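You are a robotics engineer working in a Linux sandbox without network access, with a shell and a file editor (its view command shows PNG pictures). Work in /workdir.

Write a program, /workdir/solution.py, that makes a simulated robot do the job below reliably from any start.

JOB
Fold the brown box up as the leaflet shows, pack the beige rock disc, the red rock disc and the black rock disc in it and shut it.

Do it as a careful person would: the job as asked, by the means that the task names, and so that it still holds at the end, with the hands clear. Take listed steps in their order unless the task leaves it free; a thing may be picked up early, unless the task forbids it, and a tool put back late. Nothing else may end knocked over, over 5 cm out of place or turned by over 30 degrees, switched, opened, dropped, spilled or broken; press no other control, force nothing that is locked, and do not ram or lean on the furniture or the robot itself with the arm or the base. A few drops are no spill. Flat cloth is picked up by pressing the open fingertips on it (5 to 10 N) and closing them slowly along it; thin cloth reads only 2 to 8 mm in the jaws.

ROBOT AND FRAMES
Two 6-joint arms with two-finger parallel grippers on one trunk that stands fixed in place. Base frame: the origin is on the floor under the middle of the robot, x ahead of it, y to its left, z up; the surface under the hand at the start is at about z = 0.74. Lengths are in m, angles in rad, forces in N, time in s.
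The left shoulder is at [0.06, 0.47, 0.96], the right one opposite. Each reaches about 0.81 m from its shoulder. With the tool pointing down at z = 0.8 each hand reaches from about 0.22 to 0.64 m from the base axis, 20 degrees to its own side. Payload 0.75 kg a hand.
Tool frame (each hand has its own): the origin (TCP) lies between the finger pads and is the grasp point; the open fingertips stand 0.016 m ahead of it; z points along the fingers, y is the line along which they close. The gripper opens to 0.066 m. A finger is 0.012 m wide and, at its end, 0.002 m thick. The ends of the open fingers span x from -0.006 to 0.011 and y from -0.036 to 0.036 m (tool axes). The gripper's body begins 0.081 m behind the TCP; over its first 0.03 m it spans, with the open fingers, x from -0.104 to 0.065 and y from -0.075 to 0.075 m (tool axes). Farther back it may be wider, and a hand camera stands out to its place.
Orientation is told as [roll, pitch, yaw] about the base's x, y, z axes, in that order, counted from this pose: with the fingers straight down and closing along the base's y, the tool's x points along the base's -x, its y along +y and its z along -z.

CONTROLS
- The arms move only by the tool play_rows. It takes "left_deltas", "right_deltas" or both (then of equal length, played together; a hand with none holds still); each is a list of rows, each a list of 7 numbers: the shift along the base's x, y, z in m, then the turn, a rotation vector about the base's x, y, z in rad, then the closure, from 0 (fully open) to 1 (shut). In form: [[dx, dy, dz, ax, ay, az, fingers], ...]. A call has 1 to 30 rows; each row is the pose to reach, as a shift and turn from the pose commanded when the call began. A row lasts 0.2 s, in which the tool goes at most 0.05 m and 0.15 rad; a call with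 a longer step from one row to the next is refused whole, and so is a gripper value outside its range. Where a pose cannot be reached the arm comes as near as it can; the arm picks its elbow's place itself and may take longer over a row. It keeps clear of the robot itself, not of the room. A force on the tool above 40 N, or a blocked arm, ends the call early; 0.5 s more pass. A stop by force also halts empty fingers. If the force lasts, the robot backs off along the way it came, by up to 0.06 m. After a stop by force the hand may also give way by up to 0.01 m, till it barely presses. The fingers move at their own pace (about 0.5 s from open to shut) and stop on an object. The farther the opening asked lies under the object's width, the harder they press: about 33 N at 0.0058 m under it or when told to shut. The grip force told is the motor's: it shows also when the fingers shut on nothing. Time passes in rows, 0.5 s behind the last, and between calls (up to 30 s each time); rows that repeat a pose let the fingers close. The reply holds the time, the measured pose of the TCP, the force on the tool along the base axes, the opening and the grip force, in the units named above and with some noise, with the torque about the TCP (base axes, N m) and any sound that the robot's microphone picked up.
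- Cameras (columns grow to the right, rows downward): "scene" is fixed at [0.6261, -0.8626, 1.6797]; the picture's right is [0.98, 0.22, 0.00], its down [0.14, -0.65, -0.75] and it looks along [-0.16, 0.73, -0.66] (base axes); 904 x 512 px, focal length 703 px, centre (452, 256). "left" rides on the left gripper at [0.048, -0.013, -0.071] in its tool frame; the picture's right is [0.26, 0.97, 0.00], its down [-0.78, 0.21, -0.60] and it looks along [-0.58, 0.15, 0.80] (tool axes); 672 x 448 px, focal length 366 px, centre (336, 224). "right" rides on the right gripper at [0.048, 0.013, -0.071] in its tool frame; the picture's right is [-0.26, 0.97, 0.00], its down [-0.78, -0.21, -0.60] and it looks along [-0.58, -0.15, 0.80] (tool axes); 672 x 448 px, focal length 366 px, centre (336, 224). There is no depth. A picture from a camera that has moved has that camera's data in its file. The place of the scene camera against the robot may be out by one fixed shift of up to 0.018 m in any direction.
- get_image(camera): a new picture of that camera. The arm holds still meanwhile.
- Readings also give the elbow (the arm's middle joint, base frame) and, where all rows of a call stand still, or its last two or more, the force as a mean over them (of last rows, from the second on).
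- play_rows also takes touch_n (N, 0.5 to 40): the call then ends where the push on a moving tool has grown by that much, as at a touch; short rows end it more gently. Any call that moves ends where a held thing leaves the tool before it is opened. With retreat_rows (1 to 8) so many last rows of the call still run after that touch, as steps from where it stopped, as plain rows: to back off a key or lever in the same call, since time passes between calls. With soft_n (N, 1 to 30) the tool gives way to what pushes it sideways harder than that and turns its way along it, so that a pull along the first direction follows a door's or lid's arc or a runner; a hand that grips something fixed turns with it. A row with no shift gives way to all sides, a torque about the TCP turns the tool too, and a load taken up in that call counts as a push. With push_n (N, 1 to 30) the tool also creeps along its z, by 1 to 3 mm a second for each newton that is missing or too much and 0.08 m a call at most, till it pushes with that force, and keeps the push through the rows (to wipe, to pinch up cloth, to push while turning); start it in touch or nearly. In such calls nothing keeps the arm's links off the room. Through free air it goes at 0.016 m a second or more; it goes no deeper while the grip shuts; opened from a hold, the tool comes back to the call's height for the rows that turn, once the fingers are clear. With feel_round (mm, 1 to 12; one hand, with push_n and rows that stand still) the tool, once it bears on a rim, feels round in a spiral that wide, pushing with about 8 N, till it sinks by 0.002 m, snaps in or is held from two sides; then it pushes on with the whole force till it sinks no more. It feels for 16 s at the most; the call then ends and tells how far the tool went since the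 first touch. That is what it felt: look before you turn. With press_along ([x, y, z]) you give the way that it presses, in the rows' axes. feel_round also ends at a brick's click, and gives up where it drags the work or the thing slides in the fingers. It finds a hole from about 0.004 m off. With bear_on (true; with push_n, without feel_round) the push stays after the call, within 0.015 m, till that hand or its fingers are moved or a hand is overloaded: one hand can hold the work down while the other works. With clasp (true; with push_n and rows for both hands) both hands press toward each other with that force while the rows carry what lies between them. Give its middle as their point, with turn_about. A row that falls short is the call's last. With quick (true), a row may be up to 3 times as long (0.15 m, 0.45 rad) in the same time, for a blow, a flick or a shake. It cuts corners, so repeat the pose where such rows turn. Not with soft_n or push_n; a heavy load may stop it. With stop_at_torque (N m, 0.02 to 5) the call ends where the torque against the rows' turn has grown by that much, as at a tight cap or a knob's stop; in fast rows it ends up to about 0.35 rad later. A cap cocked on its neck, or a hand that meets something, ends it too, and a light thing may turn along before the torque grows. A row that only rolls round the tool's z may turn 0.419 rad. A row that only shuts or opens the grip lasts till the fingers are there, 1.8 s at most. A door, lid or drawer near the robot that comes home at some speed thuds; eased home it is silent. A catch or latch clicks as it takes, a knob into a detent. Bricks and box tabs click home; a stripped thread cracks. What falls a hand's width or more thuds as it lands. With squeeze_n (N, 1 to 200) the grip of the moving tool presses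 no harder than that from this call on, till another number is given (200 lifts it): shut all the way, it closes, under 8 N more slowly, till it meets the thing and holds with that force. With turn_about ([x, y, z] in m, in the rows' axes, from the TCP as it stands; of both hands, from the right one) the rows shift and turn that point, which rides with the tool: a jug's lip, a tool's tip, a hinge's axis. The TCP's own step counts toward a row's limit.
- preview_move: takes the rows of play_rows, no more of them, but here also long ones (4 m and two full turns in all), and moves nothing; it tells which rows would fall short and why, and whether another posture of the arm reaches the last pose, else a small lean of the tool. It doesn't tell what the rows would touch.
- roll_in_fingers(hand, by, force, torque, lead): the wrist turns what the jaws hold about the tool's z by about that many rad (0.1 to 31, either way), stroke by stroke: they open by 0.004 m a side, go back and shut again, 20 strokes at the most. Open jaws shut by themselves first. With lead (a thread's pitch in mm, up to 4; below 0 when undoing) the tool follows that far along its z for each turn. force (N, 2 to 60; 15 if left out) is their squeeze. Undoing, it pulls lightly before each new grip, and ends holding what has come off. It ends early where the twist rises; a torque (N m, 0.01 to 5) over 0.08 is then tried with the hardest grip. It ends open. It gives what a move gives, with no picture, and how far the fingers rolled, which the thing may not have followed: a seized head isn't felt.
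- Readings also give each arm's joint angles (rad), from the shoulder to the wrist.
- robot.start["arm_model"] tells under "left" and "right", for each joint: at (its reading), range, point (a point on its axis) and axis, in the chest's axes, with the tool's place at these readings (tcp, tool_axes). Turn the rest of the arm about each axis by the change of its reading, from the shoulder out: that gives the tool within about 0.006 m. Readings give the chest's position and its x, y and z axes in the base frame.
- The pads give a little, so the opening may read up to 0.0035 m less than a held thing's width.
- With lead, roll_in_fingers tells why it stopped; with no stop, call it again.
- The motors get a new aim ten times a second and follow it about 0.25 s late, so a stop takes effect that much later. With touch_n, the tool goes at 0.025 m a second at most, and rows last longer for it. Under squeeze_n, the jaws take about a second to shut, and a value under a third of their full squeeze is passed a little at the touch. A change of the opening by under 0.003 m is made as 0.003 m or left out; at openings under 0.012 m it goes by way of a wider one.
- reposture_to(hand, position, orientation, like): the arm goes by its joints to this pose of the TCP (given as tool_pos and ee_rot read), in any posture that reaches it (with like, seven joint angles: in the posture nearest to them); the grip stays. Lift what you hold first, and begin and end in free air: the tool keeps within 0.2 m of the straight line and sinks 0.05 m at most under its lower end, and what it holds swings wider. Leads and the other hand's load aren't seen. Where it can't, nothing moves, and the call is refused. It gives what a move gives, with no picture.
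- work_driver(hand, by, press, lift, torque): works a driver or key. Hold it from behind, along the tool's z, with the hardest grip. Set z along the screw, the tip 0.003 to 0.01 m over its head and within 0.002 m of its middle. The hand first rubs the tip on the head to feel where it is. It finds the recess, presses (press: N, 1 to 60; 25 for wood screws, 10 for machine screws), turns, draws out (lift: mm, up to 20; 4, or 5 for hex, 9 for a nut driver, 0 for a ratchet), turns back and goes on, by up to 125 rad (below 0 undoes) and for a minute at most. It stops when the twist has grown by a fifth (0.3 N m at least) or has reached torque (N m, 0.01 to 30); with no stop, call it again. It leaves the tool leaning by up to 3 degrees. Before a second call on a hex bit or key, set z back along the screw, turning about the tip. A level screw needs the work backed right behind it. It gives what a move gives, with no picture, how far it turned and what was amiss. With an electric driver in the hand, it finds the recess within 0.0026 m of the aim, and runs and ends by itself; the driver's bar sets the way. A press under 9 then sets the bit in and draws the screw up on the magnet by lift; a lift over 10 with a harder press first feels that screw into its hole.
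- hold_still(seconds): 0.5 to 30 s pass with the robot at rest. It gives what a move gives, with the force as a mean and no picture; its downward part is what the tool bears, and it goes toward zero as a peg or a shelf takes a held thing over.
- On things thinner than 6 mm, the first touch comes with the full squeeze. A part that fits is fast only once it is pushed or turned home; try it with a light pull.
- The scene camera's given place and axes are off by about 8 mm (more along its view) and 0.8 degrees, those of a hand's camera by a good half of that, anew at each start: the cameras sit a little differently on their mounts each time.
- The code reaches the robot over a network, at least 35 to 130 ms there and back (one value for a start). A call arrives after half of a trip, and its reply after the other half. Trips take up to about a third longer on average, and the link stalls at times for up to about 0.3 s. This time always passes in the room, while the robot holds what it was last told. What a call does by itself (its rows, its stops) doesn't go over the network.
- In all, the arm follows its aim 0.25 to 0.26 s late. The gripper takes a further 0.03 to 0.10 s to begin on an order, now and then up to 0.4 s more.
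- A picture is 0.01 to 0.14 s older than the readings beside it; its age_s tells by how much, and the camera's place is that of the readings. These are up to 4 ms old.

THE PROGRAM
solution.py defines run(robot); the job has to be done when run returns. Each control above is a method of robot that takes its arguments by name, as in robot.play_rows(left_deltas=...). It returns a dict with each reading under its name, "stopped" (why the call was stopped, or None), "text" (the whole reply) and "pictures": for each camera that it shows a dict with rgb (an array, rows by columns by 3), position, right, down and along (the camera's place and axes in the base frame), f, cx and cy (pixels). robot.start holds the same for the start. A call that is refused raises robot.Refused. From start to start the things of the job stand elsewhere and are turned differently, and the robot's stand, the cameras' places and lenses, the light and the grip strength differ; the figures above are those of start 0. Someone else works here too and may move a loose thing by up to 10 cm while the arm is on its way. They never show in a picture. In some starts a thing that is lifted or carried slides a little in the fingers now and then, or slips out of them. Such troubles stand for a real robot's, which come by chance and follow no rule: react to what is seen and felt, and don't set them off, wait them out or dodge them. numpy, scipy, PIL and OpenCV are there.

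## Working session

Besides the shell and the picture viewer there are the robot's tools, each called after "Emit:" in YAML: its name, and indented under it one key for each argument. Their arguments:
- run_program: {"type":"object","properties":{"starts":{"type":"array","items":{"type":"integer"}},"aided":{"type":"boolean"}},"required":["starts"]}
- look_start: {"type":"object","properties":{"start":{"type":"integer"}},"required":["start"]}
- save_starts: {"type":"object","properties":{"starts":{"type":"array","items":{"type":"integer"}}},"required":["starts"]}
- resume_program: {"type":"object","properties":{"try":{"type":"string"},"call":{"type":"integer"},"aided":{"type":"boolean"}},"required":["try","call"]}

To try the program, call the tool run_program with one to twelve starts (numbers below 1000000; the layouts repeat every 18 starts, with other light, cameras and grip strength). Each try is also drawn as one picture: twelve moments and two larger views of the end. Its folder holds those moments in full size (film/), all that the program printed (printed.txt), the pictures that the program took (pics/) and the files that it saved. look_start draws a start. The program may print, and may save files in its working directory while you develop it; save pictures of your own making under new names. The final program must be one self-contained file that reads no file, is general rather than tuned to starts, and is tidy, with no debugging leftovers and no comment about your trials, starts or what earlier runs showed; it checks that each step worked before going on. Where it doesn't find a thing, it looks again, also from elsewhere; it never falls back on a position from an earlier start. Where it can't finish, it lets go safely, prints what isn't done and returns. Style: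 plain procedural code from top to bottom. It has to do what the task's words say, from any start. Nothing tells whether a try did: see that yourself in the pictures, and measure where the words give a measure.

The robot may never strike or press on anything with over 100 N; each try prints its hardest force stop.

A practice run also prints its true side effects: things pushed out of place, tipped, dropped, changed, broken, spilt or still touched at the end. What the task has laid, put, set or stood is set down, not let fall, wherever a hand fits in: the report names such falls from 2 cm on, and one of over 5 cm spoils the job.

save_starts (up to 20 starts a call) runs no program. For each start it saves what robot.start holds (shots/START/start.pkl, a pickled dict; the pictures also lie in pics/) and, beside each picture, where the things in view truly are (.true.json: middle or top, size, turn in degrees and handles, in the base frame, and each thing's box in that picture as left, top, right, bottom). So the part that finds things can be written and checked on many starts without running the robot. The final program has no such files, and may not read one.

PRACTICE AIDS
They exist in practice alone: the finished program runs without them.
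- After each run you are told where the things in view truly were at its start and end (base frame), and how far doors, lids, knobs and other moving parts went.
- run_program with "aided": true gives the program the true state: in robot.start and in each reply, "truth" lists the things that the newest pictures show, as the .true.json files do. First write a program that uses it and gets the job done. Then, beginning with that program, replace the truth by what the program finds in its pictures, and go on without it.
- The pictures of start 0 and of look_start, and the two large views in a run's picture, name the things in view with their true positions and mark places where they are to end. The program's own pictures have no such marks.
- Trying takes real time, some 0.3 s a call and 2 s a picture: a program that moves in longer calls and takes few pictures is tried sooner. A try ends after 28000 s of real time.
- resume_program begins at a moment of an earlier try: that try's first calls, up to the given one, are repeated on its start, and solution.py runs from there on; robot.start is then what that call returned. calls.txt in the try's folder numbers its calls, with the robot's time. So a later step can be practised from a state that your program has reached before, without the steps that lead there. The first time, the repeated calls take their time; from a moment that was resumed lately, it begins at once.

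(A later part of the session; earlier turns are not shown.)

```bash
cd /workdir; cat dev/ops.py
```

```text
from lib import *
UP=np.array([0,0,1.])
CREASE={'left':([-0.0965,0,0],[-1,0,0],0.0433),'right':([0.0965,0,0],[1,0,0],0.0433),
 'left wing':([-0.092,0.173,0],[-1,0,0],0.0349),'right wing':([0.092,0.173,0],[1,0,0],0.0349),
 'flap':([0,0.218,0],[0,1,0],0.0345),'inner':([0.0,-0.1055,0],[0,-1,0],0.0473)}
def plane_pose(c,x,z,t,y,s,psi=0):
    """fingertip (tool offset y outward) at x outside the crease and z over the table; t: lean inward"""
    hinge,out=np.array(c[0],float),np.array(c[1],float); t=np.radians(t)
    u=out*np.cos(t)+UP*np.sin(t); zz=out*np.sin(t)-UP*np.cos(t)
    R=rodr(u,np.radians(psi))@axes(zz,s*u)
    return at(hinge+out*x+UP*z,R,s*y)
def angles(cam='scene'):
    pic=picture(cam); st=true_state(pic,False)
    if any(t['name']=='brown box' for t in pic['truth']): S['box']=truebox(pic)
    old=S.setdefault('true',{}); new={k:v for k,v in st.items() if k!='box' and abs(v-old.get(k,0))>0.7}; old.update(new)
    return new
def rep(h,tag,c=None,s=1,cam=None):
    w=width(h); st=angles(cam) if cam else ''
    f=(lambda p:np.array([(p-np.array(c[0]))@np.array(c[1]),p[2]])*1e3) if c else (lambda p:p*1e3)
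    print(S['n'],tag,'in',f(tipB(h,-s*w/2)).round(1),'out',f(tipB(h,s*w/2)).round(1),'w %.1f/%.0fN'%(w*1e3,S['last'][h+'_finger_force']),'t %.1f'%(s*tilt_of(h)),'F',(Rz(-S['box'][2])@S['last'][h+'_ft_force']).round(0),(qerr(h)*1e3).round(0),st)


def best(h,options,poses,cost=lambda o:0):
    def score(o):
        Ts=poses(*o); q=np.array([aik(h,*T)[0] for T in Ts])
        return min(1,min(room(h,T) for T in Ts))*3-cost(o)-0.05*abs(q[:,5]).max()-3*(abs(np.diff(q,axis=0)).max()>2)
    o=max(options,key=score); r=min(room(h,T) for T in poses(*o))
    if r<0: raise Trouble('no room %s %.1f'%(o,r))
    return o
def edge_of(L,d):
    th=np.radians(d); return np.array([L*np.cos(th)+HALF*np.sin(th),L*np.sin(th)-HALF*np.cos(th)-HALF])
def pinch_path(L,a,th0,goal,tmax=37):
    """(angle, lean, opening) along one stroke"""
    hgt=max(edge_of(L,th0)[1],0); out=[]
    def stick(d):
        e=edge_of(L,d)+[a,0]; return np.degrees(np.arctan2(e[1],e[0])-np.arcsin(min(1,hgt/np.linalg.norm(e))))
    through=th0>15 and stick(tmax+57)<tmax
    for d in np.arange(th0,goal+0.1,0.5):
        t=min(tmax,max(stick(d),tmax*(d-th0)/max(105-th0,25))) if through else stick(d)
        if t>tmax: break
        e=edge_of(L,d)+[a,0]; u=np.array([np.cos(np.radians(t)),np.sin(np.radians(t))]); n=np.array([np.sin(np.radians(d)),-np.cos(np.radians(d))])
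        if e@u<0.003: break
        out.append((d,t,e@u if d<90+t else (a*n[0]-HALF*n[1]+HALF)/(u@n)))
    return np.array(out)
def thin(path,dt=2.6,dw=0.0015):
    keep=[path[0]]
    for p in path[1:-1]:
        if abs(p[1]-keep[-1][1])>min(dt,0.8+0.4*len(keep)) or abs(p[2]-keep[-1][2])>dw: keep.append(p)
    return np.array(keep+[path[-1]])
def pinch(h,name,th0,goal,N=20,hold=2,H1=10):
    c=CREASE[name]; L=c[2]; flat=th0<6; a=min(0.061-edge_of(L,th0)[0],L+0.004,0.040 if name=='inner' else 1); t0=-3. if flat else 1.
    P=lambda t,w,z=TH,s=1,psi=0:plane_pose(c,-a-0.001,z,t,-(w/2+(0.002 if t>0 else 0.001)),s,psi)
    s,psi=best(h,[(s,psi) for s in (1,-1) for psi in range(-25,26,5)],lambda s,psi:[P(t,0.06,TH,s,psi) for t in (-3,12,24,31,37)],lambda o:0.03*abs(o[1]))
    z0=TH+0.003*abs(np.sin(np.radians(psi)))
    Q=lambda t,w,z=z0:P(t,w,z,s,psi); y=lambda w:-s*w/2
    travel(h,Q(t0,OPEN,0.012+L*np.sin(np.radians(th0))),0,0.07); learn(h); trim(h)
    F=np.array([0,0,-N]); T=Q(t0,OPEN); w0=a+edge_of(L,th0)[0]
    drive({h:[Step(t) for t in between(S['aim'][h],T,0.004)]+[Step(T,0,F*k,y(OPEN)) for k in (0.3,0.6,1,1)]})
    got=S['last'][h+'_ft_force'][2]; F=F*np.clip(1+0.8*(22-got)/N,0.4,1.5)
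    drive({h:[Step(Q(t0,w0),1-(w0-0.008)/OPEN,F,y(w0))]*6},squeeze_n=H1 if flat else 5)
    dw=np.clip(width(h)-w0+(0.0015 if flat else 0.0007),-0.005,0.004); path=thin(pinch_path(L,a+dw,th0,goal)); through=path[-1,0]>100
    print(name,'from',th0,'a %.1f%+.1f'%(a*1e3,dw*1e3),'s',s,'psi',psi,'N',got,'end',path[-1])
    row=lambda th,t,w,under,k=1:Step(Q(t,min(w,OPEN)),1-min(w-under,OPEN)/OPEN,F*k,y(w))
    if through: drive({h:[row(*p,0.001) for p in path]+[row(*path[-1],0.002)]*hold},squeeze_n=11)
    else: drive({h:[row(*p,0.006) for p in path]+[row(*path[-1],0.006)]*hold},squeeze_n=H1 if flat else 5)
    rep(h,'top',c,s,'scene')
    rest=0.6*(path[-1,0]-12); back=[p for p in path[::-1] if p[0]>rest-4][::2]
    dw=np.clip(width(h)-path[-1,2],-0.006,0.003)+0.002; t,w=back[-1][1:]
    drive({h:[Step(S['aim'][h],None,F*0.4,y(path[-1,2]))]*2+[row(th,t,w+dw,0,0.4) for th,t,w in back]+[row(0,t,w+dw+k*0.004,0,0.2) for k in (1,2,3)]})
    p,R=S['aim'][h]; move(h,(p+UP*0.05,R),step=0.015); st=angles(); print('   rest',st)
    return st
def carry(h,name,th,pose,Y=0.0):
    c=CREASE[name]; c=(np.array(c[0])+[0,Y,0],c[1],c[2]); a=np.radians(th); r=c[2]-0.022; b0=S['box'].copy()
    def G(s,psi,k=0,r=r):
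        S['box']=b0+(pose-b0)*k; T=plane_pose(c,r*np.cos(a),HALF+0.001+r*np.sin(a),th-90,0,s,psi); S['box']=b0; return T
    s,psi=best(h,[(s,psi) for s in (1,-1) for psi in range(-30,31,10)],lambda s,psi:[G(s,psi,k) for k in (0,.5,1)],lambda o:0.02*abs(o[1]))
    travel(h,G(s,psi,0,0.06),0.55); learn(h); move(h,G(s,psi),step=0.015); drive({h:[Step(G(s,psi),1)]*4},squeeze_n=20)
    rows=[G(s,psi,k) for k in np.linspace(0,1,int(np.linalg.norm((pose-b0)*[1,1,0.15])/0.008)+2)]
    drive({h:rows+rows[-1:]}); drive({h:[Step(rows[-1],0.55)]*3}); move(h,G(s,psi,1,0.08),step=0.02)
    st=angles(); print('carried',S['box']-pose,st)
TRUE={'left':'left side','right':'right side','left wing':'left lid wing','right wing':'right lid wing','flap':'lid flap','inner':'inner wall'}
def fold(h,name,goal,want,tries=4,th=0):
    for k in range(tries):
        pinch(h,name,th,goal); st=S['true']; th=st.get(TRUE[name],0)+(st.get('wall top',0) if name=='inner' else 0)
        if th>want: break
    return th
def guarded(f):
    try: f()
    except Trouble as e: print('TROUBLE',e)
    pickle.dump(LOG,open('log.pkl','wb'))

def panel_frame(name,ang):
    R,t=frames([0,0,0],{k:np.radians(v) for k,v in ang.items()})[name]; return R,t-[0,0,0.74]
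def ear(h,side,end,goal=168,th0=0):
    name=side+' '+end+' ear'; sx=1 if side=='right' else -1; sy=1 if end=='back' else -1; a0=S['true'][side+' side']
    def G(th,s,l,up=0.0):
        A=a0+(87-a0)*min(1,max(th,0)/40); p=panel_frame(name,{side:A,name:th}); p=p[0]@[sx*(0.0965+0.024),sy*(0.0583+0.031),0]+p[1]+UP*up
        R=panel_frame(name,{side:88,name:th})[0]
        return at(p,axes(R@[-sx*np.cos(l),sy*np.sin(l),0],s*R[:,2]))
    s,l=best(h,[(s,np.radians(l)) for s in (1,-1) for l in (-10,0,10,20)],lambda s,l:[G(th0,s,l,0.04)]+[G(t,s,l) for t in np.linspace(th0,goal,6)],lambda o:abs(o[1]))
    travel(h,G(th0,s,l,0.035),0.5); learn(h); move(h,G(th0,s,l),step=0.012); trim(h); drive({h:[Step(G(th0,s,l),1)]*4},squeeze_n=16); b0=S['box'].copy()
    drive({h:[Step(G(t,s,l),1) for t in [th0,*np.linspace(th0,goal,22),goal]]})
    rep(h,name+' s%d l%.1f'%(s,l),cam='left'); d=S['box']-b0; print('   moved',d*[1e3,1e3,57.3]); S['box']=b0
    rest=0.6*(goal-16); drive({h:[Step(G(t,s,l),1) for t in np.linspace(goal,rest,10)]+[G(rest,s,l)]})
    drive({h:[Step(G(rest,s,l),0.65)]*3}); move(h,G(rest,s,l,0.06),step=0.02); print('   rest',angles('left'))
def hold(h,p,az,tilt,w=0.05,N=12,s=None):
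    def P(s,z=0): return at(np.r_[p,TH+z],axes(lean(az,tilt),s*hdir(az+90)))
    (s,)=best(h,[(1,),(-1,)] if s is None else [(s,)],lambda s:[P(s),P(s,0.05)])
    travel(h,P(s,0.012),1-w/OPEN); learn(h); trim(h); T=P(s)
    drive({h:[Step(t) for t in between(S['aim'][h],T,0.004)]+[Step(T,None,-UP*N*k) for k in (0.3,0.6,1,1)]}); rep(h,'hold s%d'%s)
def unhold(h,park=True):
    p,R=S['aim'][h]; drive({h:[Step((p,R))]*2+between((p,R),(p+UP*0.08,R),0.015)})
    if park: travel(h,(PARK[h],R0),0)
HOME=np.array([0.345,0.135,np.radians(-35)])
def yz_pose(X,y,z,t,w,s,psi=0):
    """upper fingertip at (y,z) mm, leaning t degrees toward the front, opening w mm"""
    R=axes(lean(90,t),s*np.array([0,np.cos(np.radians(t)),np.sin(np.radians(t))]))
    return at([X,y*1e-3,z*1e-3],rodr(s*R[:,1],np.radians(psi))@R,s*w*0.5e-3)
def dense(way,d=4.,dt=2.5):
    way=np.array(way,float); out=[]
    for a,b in zip(way[:-1],way[1:]):
        n=int(max(np.linalg.norm((b-a)[:2])/d,abs(b[2]-a[2])/dt,abs(b[3]-a[3])/6))+1; out+=[a+(b-a)*k/n for k in range(1,n+1)]
    return out
def yzrep(h,s,tag='',cam='scene'):
    w=width(h); st=angles(cam) if cam else ''
    print(S['n'],tag,'up',(tipB(h,s*w/2)*1e3).round(1),'low',(tipB(h,-s*w/2)*1e3).round(1),'w %.1f/%.0fN'%(w*1e3,S['last'][h+'_finger_force']),'t %.1f'%(s*tilt_of(h)),'F',(Rz(-S['box'][2])@S['last'][h+'_ft_force']).round(0),st)
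def drag(pose,h='left',N=14):
    b0=S['box'].copy()
    def G(az,tilt,k,z=0):
        S['box']=b0+(pose-b0)*k; T=at([-0.111,0.172,TH+z],rodr(hdir(az),np.radians(tilt))@axes(-UP,hdir(az))); S['box']=b0; return T
    o=best(h,[(az,t) for az in (90,270) for t in (-15,0,15)],lambda *o:[G(*o,k) for k in (0,.5,1)],lambda o:0.03*abs(o[1]))
    travel(h,G(*o,0,0.012),0); learn(h); trim(h); F=-UP*N; T=G(*o,0)
    rows=[Step(G(*o,k),0,F) for k in np.linspace(0,1,int(np.linalg.norm((pose-b0)*[1,1,0.2])/0.006)+2)]
    drive({h:[Step(t) for t in between(S['aim'][h],T,0.004)]+[Step(T,0,F*k) for k in (0.3,0.6,1)]+rows+rows[-1:]}); rep(h,'drag')
    drive({h:[Step(G(*o,1))]*2+[G(*o,1,z) for z in (0.01,0.03,0.06)]}); angles(); print('dragged',o,S['box']-pose)
def sweep(h,name,th0,goal=166,into=0.002):
    c=CREASE[name]; L=c[2]; e0=edge_of(L,th0)+[0,TH]; z0=max(0.002,e0[1]-0.02); r0=min(z0+0.85*(L-e0[1]),L-0.014)
    def tip(th):
        a=np.radians(th)
        if th<90: e=edge_of(L,th)+[0,TH]; return e[0]-into*(90-th)/(90-th0),z0+(r0-z0)*(e[1]-e0[1])/(L+HALF-e0[1])
        r=r0+(L-0.011-r0)*(th-90)/(goal-90); return r*np.cos(a)+HALF*np.sin(a),HALF+r*np.sin(a)-HALF*np.cos(a)
    P=lambda p,s,psi:plane_pose(c,p[0],p[1]+0.003*abs(np.sin(np.radians(psi))),0,OPEN/2,s,psi)
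    first=(e0[0]+0.008,z0); rest=0.6*(goal-14)
    s,psi=best(h,[(s,psi) for s in (1,-1) for psi in range(-25,26,5)],lambda s,psi:[P(p,s,psi) for p in (first,(first[0],0.06),tip(90),tip(goal))],lambda o:0.03*abs(o[1]))
    travel(h,P((first[0],z0+0.01),s,psi),0); learn(h); trim(h); b0=S['box'].copy()
    rows=[first,(e0[0]+0.003,z0)]+[tip(t) for t in np.linspace(th0,goal,26)]+[tip(goal)]*2
    drive({h:[P(p,s,psi) for p in rows]}); rep(h,'swept',c,s,'scene'); print('   moved',(S['box']-b0)*[1e3,1e3,57.3]); S['box']=b0
    x,z=tip(rest)
    drive({h:[P(p,s,psi) for p in [tip(t) for t in np.linspace(goal,rest,14)]+[(x+0.004,z),(x+0.009,z),(x+0.012,z+0.02),(x+0.012,z+0.045)]]}); print('   rest',angles())
def trace(h,way,cuts,X=0.04,s=1,psi=20,cam='scene',**kw):
    i=0
    for j in cuts:
        rows=[Step(yz_pose(X,*p,s,psi),1-p[3]/66) for p in dense(way[i:j+1])]; i=j
        drive({h:rows+rows[-1:]},**kw); yzrep(h,s,np.round(way[j]),cam)
def prefold(goal=100,X=0.045):
    h='right'; hold('left',[-0.012,-0.078],-90,36,0.0,20,None)
    arc=lambda D,r:(-105-r*np.cos(np.radians(D))-1.3*np.sin(np.radians(D)),1.3+r*np.sin(np.radians(D))-1.3*np.cos(np.radians(D)),45,0)
    way=[(-165,8,45,0),(-160,2,45,0),(-150,2,45,0),(-143,9,45,0),(-133,19,45,0)]+[arc(D,r) for D,r in ((55,32),(70,31),(85,30),(goal,30))]
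    back=[arc(D,29) for D in (80,60,42)]+[(-135,18,45,0)]
    travel(h,yz_pose(X,*way[0],1,20),1); learn(h); trim(h)
    trace(h,way+back,(8,12),X,squeeze_n=20); unhold('left',False)
ROLL2=[(-135,18,45,0),(-122,19,45,0),(-112,24,45,0),(-105,31,45,0),(-94,42,45,0),(-77,49,45,0),(-63,51,42,0),(-62,51,40,32),(-54,47.5,40,28),(-44,45,33,31),(-34,40,24,34),(-32,31,15,33.5),(-37,22,10,28),(-45,17,8,19.5),(-54,15,8,8)]
def brace(h='left',w=0.044,t=7,N=20,Y=0.026):
    """inner fingertip on the floor, outer pad against the left side"""
    c=(np.array([-0.0965,Y,0]),[-1,0,0]); tr=np.radians(t); x=HALF-0.0015+(0.044-TH)*np.tan(tr)-w/np.cos(tr)
    P=lambda s,psi,z=0,w2=w:plane_pose(c,x,TH+z,t,-w2/2,s,psi)
    s,psi=best(h,[(s,psi) for s in (1,-1) for psi in (-10,-5,5,10) if dirB([0,1,0])@P(s,psi)[1][:,2]<0],lambda s,psi:[P(s,psi),P(s,psi,0.05,OPEN)],lambda o:-0.01*abs(o[1])+(dirB([0,1,0])@P(*o)[1][:,0]>0))
    travel(h,P(s,psi,0.012,OPEN),0); learn(h); trim(h); F=-UP*N; T=P(s,psi,0,OPEN)
    drive({h:[Step(t) for t in between(S['aim'][h],T,0.004)]+[Step(T,0,F*k,-s*OPEN/2) for k in (0.3,0.6,1,1)]})
    def close():
        drive({h:[Step(P(s,psi,0,v),1-v/OPEN,F,-s*v/2) for v in [*np.linspace(OPEN,w,6),w]]},squeeze_n=200); rep(h,'brace s%d psi%d'%(s,psi),c,s,'scene')
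    return close
ROLL=[(-165,8,45,0),(-160,2,45,0),(-150,2,45,0),(-143,10,45,0),(-134,22,45,0),(-127,37,45,0),(-116,50,45,0),(-104,61,45,0),(-89,69,45,0),(-72,74,45,0),(-54,75,43,0),(-38,73,42,0),(-37,72,42,46),(-30,66,45,52),(-25,54,36,49),(-24,44,26,45),(-28,32,16,38),(-35,22,10,30),(-45,17,8,19.5),(-54,15,8,8)]
def crease(h,name,th0,goal=151,N=17,dwell=12):
    """second half of a sweep, from a panel that already stands"""
    c=CREASE[name]
    def tip(th,r=0.034):
        a=np.radians(th); return r*np.cos(a)+HALF*np.sin(a),HALF+r*np.sin(a)-HALF*np.cos(a)
    P=lambda p,s,psi:plane_pose(c,p[0],p[1]+0.003*abs(np.sin(np.radians(psi))),0,OPEN/2,s,psi)
    s,psi=best(h,[(s,psi) for s in (1,-1) for psi in range(-25,26,5)],lambda s,psi:[P(p,s,psi) for p in ((0.022,0.03),(0.022,0.06),tip(90),tip(goal))],lambda o:0.03*abs(o[1]))
    Q=lambda p:P(p,s,psi)
    travel(h,Q((0.024,0.04)),0); learn(h); trim(h)
    drive({h:[Q(p) for p in [(0.022,0.03),(0.016,0.028)]+[tip(t,0.028+0.006*(t-th0)/(136-th0)) for t in np.linspace(th0,136,12)]]+[Step(Q(tip(136+(goal-136)*k)),0,-UP*N*k,s*OPEN/2) for k in (.25,.5,.75,1,1)]})
    call('hold_still',seconds=dwell); rep(h,'creased',c,s,'scene')
    drive({h:[Step(Q(tip(goal)))]+[Q(p) for p in [tip(t) for t in np.linspace(goal,110,6)]+[(tip(110)[0],0.06)]]}); print('   rest',angles())
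def carry2(h,pose,under=None,name='left',th=88,Y=0.0):
    c=CREASE[name]; c=(np.array(c[0])+[0,Y,0],c[1],c[2]); a=np.radians(th); r=c[2]-0.022; b0=S['box'].copy()
    def G(s,psi,k=0,r=r,up=0):
        S['box']=b0+(pose-b0)*k; T=plane_pose(c,r*np.cos(a),HALF+0.001+r*np.sin(a),th-90,0,s,psi)
        Q=rodr(dirB([-1,0,0]),up*np.radians(5)); o=B([0,0.252,0]); S['box']=b0; return o+Q@(T[0]-o)+UP*0.004*up,Q@T[1]
    s,psi=best(h,[(s,psi) for s in (1,-1) for psi in range(-30,31,10)],lambda s,psi:[G(s,psi,k) for k in (0,.5,1)],lambda o:0.02*abs(o[1]))
    travel(h,G(s,psi,0,0.06),0.55); learn(h); move(h,G(s,psi),step=0.015); drive({h:[Step(G(s,psi),1)]*4},squeeze_n=30)
    rows=[G(s,psi,k) for k in np.linspace(0,1,int(np.linalg.norm((pose-b0)*[1,1,0.15])/0.008)+2)]
    drive({h:rows+rows[-1:]}); angles(); print('carried',S['box']-pose); b1=S['box'].copy()
    if under:
        drive({h:[G(s,psi,1,r,k) for k in (.25,.5,.75,1,1)]}); pic=picture('scene'); print([(t['name'],t['centre'],t.get('tilt')) for t in pic['truth'] if t['name'] in('brown box','brown box inner wall')])
        S['box']=b1; under(); drive({h:[G(s,psi,1,r,k) for k in (.75,.5,.25,0,0)]})
    drive({h:[Step(G(s,psi,1),0.55)]*3}); move(h,G(s,psi,1,0.08),step=0.02)
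    st=angles(); print('carried',S['box']-pose,st)
def nip(h,side,end,goal=163,th0=60):
    sy=1 if end=='back' else -1; L=0.0504 if sy>0 else 0.0557; name=side+' '+end+' ear'; g=np.radians(180-goal)
    def P(v,w,u,z,s,psi):
        c=CREASE[side]; return plane_pose((np.array(c[0])+[0,sy*(0.0583+v),0],c[1]),u,z,0,w/2,s,psi)
    w1=L*np.sin(g)+TH; v0=0.014+0.047/np.tan(np.radians(max(th0-8,40))); v1=0.004-L*np.cos(g)
    way=np.array([(v0,.044,.005),(0.01,.044,.005),(-.012,.043,.004),(-.026,.039,.003),(v1+.008,.031,.002),(v1,w1,.001)])
    s,psi=best(h,[(s,psi) for s in (1,-1) for psi in range(-15,16,5)],lambda s,psi:[P(*p,z,s,psi) for p in way[[0,2,5]] for z in (0.02,0.06)],lambda o:0.03*abs(o[1]))
    travel(h,P(*way[0],0.052,s,psi),1-way[0,1]/OPEN,0.07); learn(h); trim(h)
    pts=[a+(b-a)*k/n for a,b in zip(way[:-1],way[1:]) for n in [int(abs(b-a).max()/0.005)+1] for k in range(1,n+1)]
    row=lambda p,z=0.02:Step(P(*p,z,s,psi),1-p[1]/OPEN)
    drive({h:[row(way[0],z) for z in (0.04,0.03,0.02)]+[row(p) for p in pts+pts[-1:]*3]}); rep(h,name+' s%d psi%d w%.1f'%(s,psi,w1*1e3),cam=h)
    back=[p for p in pts[::-1] if p[0]<0.02]
    drive({h:[row(p) for p in back[::2]+back[-1:]]+[row(back[-1],z) for z in (0.03,0.045,0.06,0.07)]}); print('   rest',angles(h))
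LIFT=[(-146,7,50),(-143,14,50),(-135,28,50),(-125,41,48),(-113,53,45),(-99,63,42),(-84,70,40),(-70,73,38)]
def low(p,w=26):
    t=np.radians(p[2]); return (p[0]+w*np.cos(t),p[1]+w*np.sin(t),p[2],w)
ROLL3=[(-128,38,45,0),(-116,50,42,0),(-104,61,38,10),(-89,68,33,35),(-72,72,28,58),(-54,73,25,58),(-39,70,25,56),(-30,63,25,54),(-26,55,22,50),(-25,45,18,46),(-27,33,12,41),(-33,24,6,34),(-43,18,2,23),(-53,16,0,8)]
def tuck(h,side,end,goal=163,th0=0,z=0.019,dwell=2):
    sy=1 if end=='back' else -1; name=side+' '+end+' ear'; g=np.radians(180-goal)
    def P(v,ui,uo,z,s,psi):
        c=CREASE[side]; return plane_pose((np.array(c[0])+[0,sy*(0.0583+v),0],c[1]),ui,z,0,-(uo-ui)/2,s,psi)
    w1=1.3+42*np.tan(g)+1.3/np.cos(g); u0=18+40*np.tan(np.radians(max(-th0,0)))
    way=np.array([(30,u0,u0+18),(34,2,22),(29,-16,16),(17,-29,15),(2,-35,14),(-10,-35,11),(-20,-31,5),(-30,-23,2),(-35,1.3-w1,1.3)])*1e-3
    if th0>50: way=np.vstack([[0.016+0.048/np.tan(np.radians(min(th0,90)-6)),-0.035,0.015],way[4:]])
    s,psi=best(h,[(s,psi) for s in (1,-1) for psi in range(-15,16,5)],lambda s,psi:[P(*p,zz,s,psi) for p in way[[0,-5,-1]] for zz in (z,0.06)],lambda o:0.03*abs(o[1]))
    row=lambda p,z=z:Step(P(*p,z,s,psi),1-(p[2]-p[1])/OPEN)
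    travel(h,P(*way[0],0.04,s,psi),row(way[0])['grip'],0.07); learn(h); trim(h); b0=S['box'].copy()
    pts=[a+(b-a)*k/n for a,b in zip(way[:-1],way[1:]) for n in [int(abs(b-a).max()/0.007)+1] for k in range(1,n+1)]
    drive({h:[row(way[0],zz) for zz in (0.03,z)]+[row(p) for p in pts+pts[-1:]*dwell]}); rep(h,name+' s%d psi%d w%.1f'%(s,psi,w1),cam=h); print('   moved',((S['box']-b0)*[1e3,1e3,57.3]).round(1)); S['box']=b0
    back=np.array([(-35,-18,2),(-35,-26,3),(-35,-34,4),(-36,-42,5),(-38,-49,6),(-40,-55,8)])*1e-3
    drive({h:[row(p) for p in back]+[row(back[-1],zz) for zz in (z,0.03,0.045,0.06,0.08)]}); print('   rest',angles(h))
def pivot(z,t,w,Y=-62.5):
    return (Y+w*np.cos(np.radians(t)),z+w*np.sin(np.radians(t)),t,w)
ROLL4=[(-128,38,45,25),(-116,50,45,40),(-104,60,45,55),(-89,67,45,62),(-72,71,45,64),(-55,71,45,64),(-41,68,45,64),(-30,62,43,62),(-24,54,39,57),
  pivot(20,32,48),pivot(20,22,41),pivot(20,11,34),pivot(19,2,27),pivot(18,-1,20),pivot(16,-1,14),pivot(13,-1,10.5)]
def trace2(h,way,cuts,X,s,psi,N=None,cam='scene',**kw):
    i=0; way=np.c_[np.array(way,float),np.zeros(len(way)) if N is None else N]
    for j in cuts:
        rows=[Step(yz_pose(X,*p[:4],s,psi),1-p[3]/66,-UP*p[4]) for p in dense(way[i:j+1])]; i=j
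        drive({h:rows+rows[-1:]},**kw); b0=S['box'].copy(); yzrep(h,s,np.round(way[j]),cam); print('      box',((S['box']-b0)*[1e3,1e3,57.3]).round(1),'holder',(tipB(OTHER[h])*1e3).round(1))
def tipped(T,tilt):
    Q=rodr(dirB([1,0,0]),np.radians(tilt)); o=B([0,-0.0628,0]); return o+Q@(T[0]-o),Q@T[1]
def on(name,ang,p,z,y,off=0,tilt=0,axes_of=None):
    """fingertip (tool offset off) on the point p (mm) of a panel; z, y: the tool's axes in the panel's"""
    R,t=panel_frame(name,ang); return tipped(at(R@np.array(p)*1e-3+t,axes(R@z,R@y),off),tilt)
def lidang(): return {'back':S['true'].get('back wall',0),'lid':S['true'].get('lid',0)}
def blend(keys,steps):
    keys=np.array(keys,float); out=[keys[0]]
    for a,b in zip(keys[:-1],keys[1:]):
        n=int(np.ceil((abs(b-a)/steps).max()-1e-9)) or 1; out+=[a+(b-a)*k/n for k in range(1,n+1)]
    return out
def wing_pose(side,s,l,back,lid,th,up=0,tilt=0):
    sx=1 if side=='right' else -1; name=side+' wing'; z=np.array([-sx*np.sin(np.radians(l)),-np.cos(np.radians(l)),0])
    return on(name,{'back':back,'lid':lid,name:th},np.array([sx*109,183,0])-z*up,z,[0,0,s],0,tilt)
def wing_roll(h,side,s,l,a,work,goal):
    G=lambda *k,**kw:wing_pose(side,s,l,*k,**kw); rest=0.55*(goal-11)
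    drive({h:[Step(G(*k),1) for k in blend([(*a,0),(*work,20),(*work,goal),(*work,goal)],[4,4,7])]}); call('hold_still',seconds=3); rep(h,side+' wing',cam='scene')
    drive({h:[Step(G(*k),1) for k in blend([(*work,goal),(*a,rest),(*a,rest)],[4,4,8])]})
    drive({h:[Step(G(*a,rest),0.65)]*3+[G(*a,rest,up=u) for u in (10,25,45,70,90)]}); print('   rest',angles())
def wing(h,side,goal=135,l=25):
    a=lidang(); a=(a['back'],a['lid']); G=lambda s,l,th=0,up=0:wing_pose(side,s,l,*a,th,up)
    s,l=best(h,[(s,l) for s in (1,-1) for l in (l,)],lambda s,l:[G(s,l,0,50)]+[G(s,l,t) for t in np.linspace(0,goal,6)]+[G(s,l,65,90)])
    travel(h,G(s,l,0,45),0.4,0.25); learn(h); move(h,G(s,l),step=0.012); trim(h); drive({h:[Step(G(s,l),1)]*4},squeeze_n=25)
    wing_roll(h,side,s,l,a,a,goal)
def wing_tuck(h,side,goal=166,th0=65,dwell=2):
    sx=1 if side=='right' else -1; a=lidang(); g=np.radians(180-goal); w1=2.6+31*np.tan(g)
    P=lambda v,ni,no,s,psi,up=0:on('lid',a,[sx*(92.6+v),182+up,(ni+no)/2],[sx*np.sin(np.radians(psi)),-np.cos(np.radians(psi)),0],[0,0,s])
    way=[(20+34*np.cos(np.radians(th0-5)),19,-14),(2,21,-13),(-7,22,-7),(-14,21,-3),(-21,15,-1.3),(-25,w1-1.3,-1.3)]
    back=[(-25,12,-2),(-26,20,-3),(-28,30,-5),(-30,42,-10)]
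    s,psi=best(h,[(s,psi) for s in (1,-1) for psi in (-10,-5,0,5,10)],lambda s,psi:[P(*p,s,psi,u) for p in (way[0],way[-1],back[-1]) for u in (0,85)],lambda o:0.03*abs(o[1]))
    row=lambda p,up=0:Step(P(*p,s,psi,up),1-(p[1]-p[2])/66)
    travel(h,row(way[0],40)['T'],row(way[0])['grip'],0.25); learn(h); trim(h)
    drive({h:[row(way[0],u) for u in (25,10)]+[row(p) for p in blend(way+way[-1:]*dwell,5)]}); rep(h,side+' wing tuck s%d psi%d w%.1f'%(s,psi,w1),cam='scene')
    drive({h:[row(p) for p in back]+[row(back[-1],u) for u in (0,15,35,60,85)]}); print('   rest',angles())
```

```bash
cd /workdir; cat solution.py; cat dev/boxm.py dev/kin.py dev/dry.py; cat last.sh; ls *.pkl; ls runs | tail -5; ls runs/066_start17 runs/066_start17/film
```

```text
import sys; sys.path.insert(0,'/workdir/dev')
from ops import *
X=0.022; PSI=27
def job():
    h='right'; Y=lambda y,z,w:yz_pose(X,y,z,0,w,1,PSI)
    drive({h:[Step(Y(-42,z,33),0.5) for z in (8,8,20,35,50,60)]},squeeze_n=200); unhold('left'); print(angles())
    drive({h:[Step(Y(-57,56,0),1)]*4}); trim(h)
    drive({h:[Y(-57,z,0) for z in (52,48,46)]+[Step(Y(-57,46,0),1,-UP*k) for k in (5,10,15,15)]}); yzrep(h,1,'rim')
    drive({h:[Y(-57,z,0) for z in (46,52,58)]+[Step(Y(-44,58,28),1-28/66)]*3+[Y(-44,z,28) for z in (45,32,20,12,12)]}); trim(h)
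    G=Y(-53.5,12,9.3); drive({h:[Step(G,1)]*4},squeeze_n=25); yzrep(h,1,'gripped'); save('gripped')
    G=tool(h); drive({h:[tipped(G,t) for t in [*np.linspace(0,45,12),45]]}); b0=S['box'].copy(); print(angles()); S['box']=b0
    side='left'; l=25; W=lambda s,*k,**kw:wing_pose(side,s,l,*k,**kw)
    (s,)=best('left',[(1,),(-1,)],lambda s:[W(s,0,0,0,45,45),W(s,0,0,0,0,45),W(s,45,0,0),W(s,91,0,0),W(s,38,67,0),W(s,45,30,60),W(s,45,30,135),W(s,45,30,65,90)])
    travel('left',W(s,0,0,0,45,45),0.3,0.25); learn('left'); move('left',W(s,0,0,0,0,45),step=0.012); trim('left'); drive({'left':[Step(W(s,0,0,0,0,45),1)]*4},squeeze_n=25); rep('left','wing s%d'%s,cam='left'); S['box']=b0
    ts=[*np.linspace(45,0,16),0]
    drive({h:[tipped(G,t) for t in ts]+[Step(G,None,-UP*k) for k in (5,10)],'left':[W(s,45-t,0,0,0,t) for t in ts]}); rep('left','lowered',cam='scene')
    drive({'left':[W(s,*k,0) for k in blend([(45,0),(91,0),(91,0)],5)]}); call('hold_still',seconds=6); rep('left','back up',cam='scene')
    drive({'left':[W(s,*k,0) for k in blend([(91,0),(40,65),(40,65)],5)]}); call('hold_still',seconds=4); rep('left','lid bent',cam='scene')
    drive({'left':[W(s,*k,0) for k in blend([(40,65),(45,30)],5)]}); wing_roll('left',side,s,l,(45,30),(45,30),135); save('wing1')
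    wing('left','right'); save('wing2')
    for side in ('left','right'): wing_tuck('left',side,166,S['true'][side+' lid wing'])
    save('wings')
def run(robot):
    start(robot,'/workdir/runs/066_start17/rolled.pkl'); guarded(job)
import cv2
from scipy import ndimage
from kin import *
HALF=0.0013
def mir(half): return half+[(-x,y) for x,y in half[::-1]]
def panels():
    P={}
    P['base']=(None,None,None,mir([(96.5,-61.5),(96.5,61.5)]))
    P['front']=('base',(0,-61.5),(-1,0),mir([(97.8,-104.7),(97.8,-64),(96.5,-61.5)]))
    P['top']=('front',(0,-104.7),(-1,0),mir([(94.5,-111.4),(94.5,-104.7)]))
    P['inner']=('top',(0,-111.4),(-1,0),mir([(36.5,-153),(37.5,-155.6),(69,-155.6),(70,-152.9),(92.3,-152.9),(94.5,-111.4)]))
    P['back']=('base',(0,61.5),(1,0),mir([(96.5,61.5),(96.5,104.7)]))
    P['lid']=('back',(0,104.7),(1,0),mir([(92.6,104.7),(92.6,218.1)]))
    P['flap']=('lid',(0,218),(1,0),mir([(86.8,218.1),(75.6,252.5)]))
    for n,s in (('right',1),('left',-1)):
        f=lambda pts:[(s*x,y) for x,y in pts][::s]
        P[n]=('base',(s*96.5,0),(0,-s),f([(96.5,-58.3),(139.8,-58.3),(139.8,58.3),(96.5,58.3)]))
        P[n+' front ear']=(n,(0,-58.3),(-1,0),f([(99.6,-114),(128,-114),(138,-94.5),(138,-58.3),(99.6,-58.3)]))
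        P[n+' back ear']=(n,(0,58.3),(1,0),f([(99.4,58.3),(138,58.3),(138,89),(127.7,108.7),(99.4,108.7)]))
        P[n+' wing']=('lid',(s*92,0),(0,-s),f([(92.6,110.9),(99,112.2),(106,117),(113,124.5),(120,135),(126.9,148.8),(126.9,197.7),(92.6,211.4)]))
    return {k:(v[0],None if v[1] is None else np.r_[v[1],0]/1000,None if v[1] is None else np.r_[v[2],0.],np.array(v[3],float)/1000) for k,v in P.items()}
PAN=panels()
SLOTS=[np.array([(s*x,y) for x,y in [(35,-57.2),(35,-52.8),(71.5,-52.8),(71.5,-57.2)]][::s])/1000 for s in (1,-1)]
def frames(pose,ang):
    R=rodr([0,0,1],pose[2]); F={'base':(R,np.array([pose[0],pose[1],0.74+HALF]))}
    for k,(par,pt,ax,_) in PAN.items():
        if par:
            Q=rodr(ax,ang.get(k,0)); R,t=F[par]; F[k]=(R@Q,t+R@(pt-Q@pt))
    return F
def samples(step=0.004):
    S={}
    for k,v in PAN.items():
        out=[]
        for poly in [v[3]]+(SLOTS if k=='base' else []):
            for i,(a,b) in enumerate(zip(poly,np.roll(poly,-1,0))):
                L=np.linalg.norm(b-a); n=int(L/step)
                if L<0.006: continue
                d=(b-a)/L
                for u in (np.arange(n)+.5)/n: out.append(np.r_[a+(b-a)*u,0,d[1],-d[0],0,d,0,i if poly is v[3] else 100+i,u])
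        S[k]=np.array(out)
    return S
SAM=samples()
def camof(pic): return np.array(pic['position'],float),Rot.from_matrix(np.array([pic['right'],pic['down'],pic['along']]).T).as_matrix()
def proj(pic,cam,P):
    Q=(P-cam[0])@cam[1]; z=np.maximum(Q[...,2:],0.01)
    return Q[...,:2]/z*pic['f']+[pic['cx']-.5,pic['cy']-.5]
def lift(poly,z): return np.c_[poly,np.full(len(poly),z)]
def mask(pic,cam,F):
    M=np.zeros(pic['rgb'].shape[:2],np.uint8)
    pix=lambda k,p,z:np.round(np.clip(proj(pic,cam,lift(p,z)@F[k][0].T+F[k][1]),-4000,4000)*8).astype(np.int32)
    for k,v in PAN.items():
        a,b=pix(k,v[3],HALF),pix(k,v[3],-HALF)
        for p in (a,b): cv2.fillPoly(M,[p],1,shift=3)
        if k=='base':
            for s in SLOTS: cv2.fillPoly(M,[pix(k,s,0)],0,shift=3)
    return M
def feat(pic):
    if 'hue' not in pic:
        I=cv2.GaussianBlur(pic['rgb'].astype('f4'),(0,0),0.7)
        pic['hue']=np.log((I[...,0]+6)/(I[...,1]+6)); pic['val']=I.mean(2)
    return pic['hue'],pic['val']
def samp(I,uv): return cv2.remap(I,uv[...,0].astype('f4'),uv[...,1].astype('f4'),cv2.INTER_LINEAR,borderMode=cv2.BORDER_REPLICATE)
def outline(pic,cam,F):
    M=mask(pic,cam,F).astype('f4'); out=[]
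    for ki,(k,S) in enumerate(SAM.items()):
        R,t=F[k]; c=(cam[0]-t)@R; v=c-S[:,:3]
        P=S[:,:3].copy(); P[:,2]=HALF*np.sign(v[:,2])*np.where((v*S[:,3:6]).sum(1)>0,-1,1)
        W=P@R.T+t; uv=proj(pic,cam,W)
        d=proj(pic,cam,W+1e-3*S[:,6:9]@R.T)-uv; n=np.c_[d[:,1],-d[:,0]]*-np.sign(c[2]); n/=np.linalg.norm(n,axis=1)[:,None]+1e-9
        out.append(np.c_[np.full(len(P),ki),P,uv,n,((W-cam[0])@cam[1][:,2]),S[:,9:]])
    O=np.vstack(out); H,W=M.shape; uv,n=O[:,4:6],O[:,6:8]
    m=samp(M,uv[:,None]+n[:,None]*np.array([-2,2.2,3.5])[:,None])
    return O[(uv[:,0]>4)&(uv[:,0]<W-5)&(uv[:,1]>4)&(uv[:,1]<H-5)&(O[:,8]>0.03)&(m[:,0]>.5)&(m[:,1]<.5)&(m[:,2]<.5)]
def measure(pic,O,rng):
    hue,val=feat(pic); s=np.arange(-rng-3,rng+3.1,0.5)
    uv=O[:,None,4:6]+O[:,None,6:8]*s[:,None]
    h=samp(hue,uv); v=samp(val,uv)
    g=h[:,:-6]-h[:,6:]; g[:,:3]=0; g[:,-3:]=0
    lo=np.minimum(v[:,:-6],v[:,6:]); g=g*(lo>45)*(h[:,6:]<pic.get('green',0.0))
    i=np.argmax(g*(1-0.3*np.abs(s[3:-3])/(rng+3)),1); r=np.arange(len(O))
    idx=np.clip(i[:,None]+np.arange(-2,9),0,len(s)-1); w=h[r[:,None],idx]
    hi,lw=w[:,0],w[:,-1]; fr=np.clip((w-lw[:,None])/np.maximum(hi-lw,1e-3)[:,None],0,1)
    off=s[idx[:,0]]+0.5*(fr.sum(1)-0.5)
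    return off,(g[r,i]>0.15)&(hi-lw>0.15)
NAMES=list(PAN)
def world(O,F):
    Rs=np.array([F[k][0] for k in NAMES]); ts=np.array([F[k][1] for k in NAMES]); i=O[:,0].astype(int)
    return np.einsum('nij,nj->ni',Rs[i],O[:,1:4])+ts[i]
def coarse(pic,cam,F,R=45):
    hue,val=feat(pic); O=outline(pic,cam,F); card=np.where(val>45,np.tanh(hue*8),0).astype('f4')
    g=np.radians(np.arange(-9,9.1,0.75)); W=np.array([(a,b,c) for a in g for b in g for c in np.radians(np.arange(-9,9.1,3))])
    Rs=Rot.from_rotvec(W).as_matrix(); O=O[::2]; c0=[pic['cx']-.5,pic['cy']-.5]; sc=0
    for s in (-1,1):
        ray=np.c_[(O[:,4:6]+6*s*O[:,6:8]-c0)/pic['f'],np.ones(len(O))]; Q=ray@Rs
        uv=Q[...,:2]/Q[...,2:]*pic['f']+c0
        sc=sc-s*cv2.remap(card,uv[...,0].astype('f4'),uv[...,1].astype('f4'),cv2.INTER_NEAREST).sum(1)
    return cam[0],cam[1]@Rs[np.argmax(sc)]
def pnp(pic,cam,F,rngs=(12,8,5,3,2,2)):
    for rng in rngs:
        O=outline(pic,cam,F); off,ok=measure(pic,O,rng); O,off=O[ok],off[ok]
        if len(O)<20: return cam,O,off,None
        W=world(O,F); tg=(O[:,4:6]*O[:,6:8]).sum(1)+off
        res=lambda c:(proj(pic,c,W)*O[:,6:8]).sum(1)-tg
        mv=lambda c,x:(c[0]+x[:3],expm(x[3:])@c[1])
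        for it in range(4):
            r=res(cam); J=np.array([(res(mv(cam,e*1e-5))-r)/1e-5 for e in np.eye(6)]).T
            w=1/(1+(r/(0.3*rng))**2); H=J.T@(J*w[:,None])
            cam=mv(cam,-np.linalg.solve(H+np.diag([1e4]*3+[1e3]*3)*rng,J.T@(w*r)))
    return cam,O,res(cam),H
def draw(pic,cam,F,O=None,r=None,sc=1):
    im=cv2.resize(pic['rgb'],None,fx=sc,fy=sc,interpolation=cv2.INTER_CUBIC)
    for k,v in PAN.items():
        cv2.polylines(im,[np.round((np.clip(proj(pic,cam,lift(v[3],HALF)@F[k][0].T+F[k][1]),-3000,3000)+.5)*sc*8-4).astype(np.int32)],True,(0,0,255),1,cv2.LINE_AA,3)
    if O is not None:
        for o,x in zip(O,r): cv2.circle(im,tuple(np.round((o[4:6]+.5)*sc).astype(int)),1,(255,0,0) if abs(x)>1 else (255,255,0),-1)
    return im
import numpy as np
from scipy.spatial.transform import Rotation as Rot
R0=np.diag([-1.,1,-1])
def rpy(a): return Rot.from_euler('xyz',a).as_matrix()@R0
def expm(w): return Rot.from_rotvec(w).as_matrix()
def logm(R): return Rot.from_matrix(R).as_rotvec()
def unit(v): v=np.asarray(v,float); return v/np.linalg.norm(v)
J6=[0,1,3,4,5,6]
def nominal(h):
    s=1 if h=='left' else -1; y=0.47*s
    return dict(at=np.array([0,0,np.pi/2,0,0,0]),pt=np.array([[.06,y,.912],[.06,y,.96],[.1196,y,1.26],[.3196,y,1.26],[.4195,y,1.26],[.5242,y,1.26]]),
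      ax=np.array([[0,0,-s],[0,1,0],[0,1,0],[-s,0,0],[0,1,0],[-s,0,0]],float),tcp=np.array([.6193,y,1.26]),R=np.array([[0,0,1.],[0,1,0],[-1,0,0]]),
      rng=np.array([[-3.05,3.05],[-1.815,1.2217],[.035,3.106],[-3.05,3.05],[-1.8326,2.199],[-3.05,3.05]]))
ARM={h:nominal(h) for h in ('left','right')}
def rodr(a,t):
    K=np.array([[0,-a[2],a[1]],[a[2],0,-a[0]],[-a[1],a[0],0]])
    return np.eye(3)+np.sin(t)*K+(1-np.cos(t))*K@K
def fk(m,q):
    R=np.eye(3); t=np.zeros(3); P=[];A=[]
    for j in range(6):
        p=R@m['pt'][j]+t; a=R@m['ax'][j]; P.append(p);A.append(a)
        Q=rodr(a,q[j]-m['at'][j]); R=Q@R; t=Q@(t-p)+p
    return R@m['tcp']+t,R@m['R'],np.array(P),np.array(A)
def jac(p,P,A): return np.vstack([np.cross(A,p-P).T,A.T])
def ik(m,p,R,q=None,it=60):
    q=(np.array([.9,.4,1.2,0,1.5,.9]) if q is None else q).copy()
    for _ in range(it):
        pp,RR,P,A=fk(m,q); e=np.r_[p-pp,0.2*logm(R@RR.T)]
        if np.linalg.norm(e)<1e-5: break
        J=jac(pp,P,A); J[3:]*=0.2
        d=J.T@np.linalg.solve(J@J.T+1e-4*np.eye(6),e); d*=min(1,0.4/np.abs(d).max())
        q=np.clip(q+d,m['rng'][:,0],m['rng'][:,1])
    return q,np.linalg.norm(e)
"""runs solution.job against a stand-in robot that follows its commands exactly"""
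import sys,pickle; sys.path[:0]=['/workdir/dev','/workdir']
import ops,lib; from ops import *
import solution
class Dry:
    def __init__(s): s.start=None; s.t=0
    def reply(s):
        r=dict(S['last']); r.update(stopped=None,text='',t=s.t)
        for h in HANDS:
            q=aik(h,*S['aim'][h])[0]-S['cal'][h][:6]; r[h+'_joint angles']=list(np.insert(q,2,0)); r[h+'_ft_force']=[0,0,20]
        return r
    def play_rows(s,**k):
        s.t+=0.2*len(k.get('left_deltas') or k['right_deltas'])+0.5
        m=min(room(h,S['aim'][h]) for h in HANDS if h+'_deltas' in k)
        if m<0.6: print('   low room',S['n'],{h:np.round(rooms(h,S['aim'][h]),1) for h in HANDS if h+'_deltas' in k})
        return s.reply()
    def hold_still(s,seconds): s.t+=seconds; return s.reply()
    def reposture_to(s,**k): return s.reply()
fake=eval(sys.argv[1]) if len(sys.argv)>1 else {}
def angles(cam=None): S['true'].update(fake); return ''
ops.angles=solution.angles=angles; ops.save=solution.save=lambda n:print('SAVE',n,S['last']['t']); solution.guarded=lambda f:f()
solution.run(Dry())
#!/bin/sh
cat $(ls -d /workdir/runs/* | tail -1)/printed.txt
062_start17
063_start17
064_start17
065_start17
066_start17
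runs/066_start17:
calls.txt
film
film.png
log.pkl
pics
printed.txt
rolled.pkl
solution.py

runs/066_start17/film:
00_483s.png
01_504s.png
02_504s.png
03_504s.png
04_506s.png
05_508s.png
06_510s.png
07_511s.png
08_512s.png
09_512s.png
10_513s.png
11_515s.pngls: cannot access '*.pkl': No such file or directory
```

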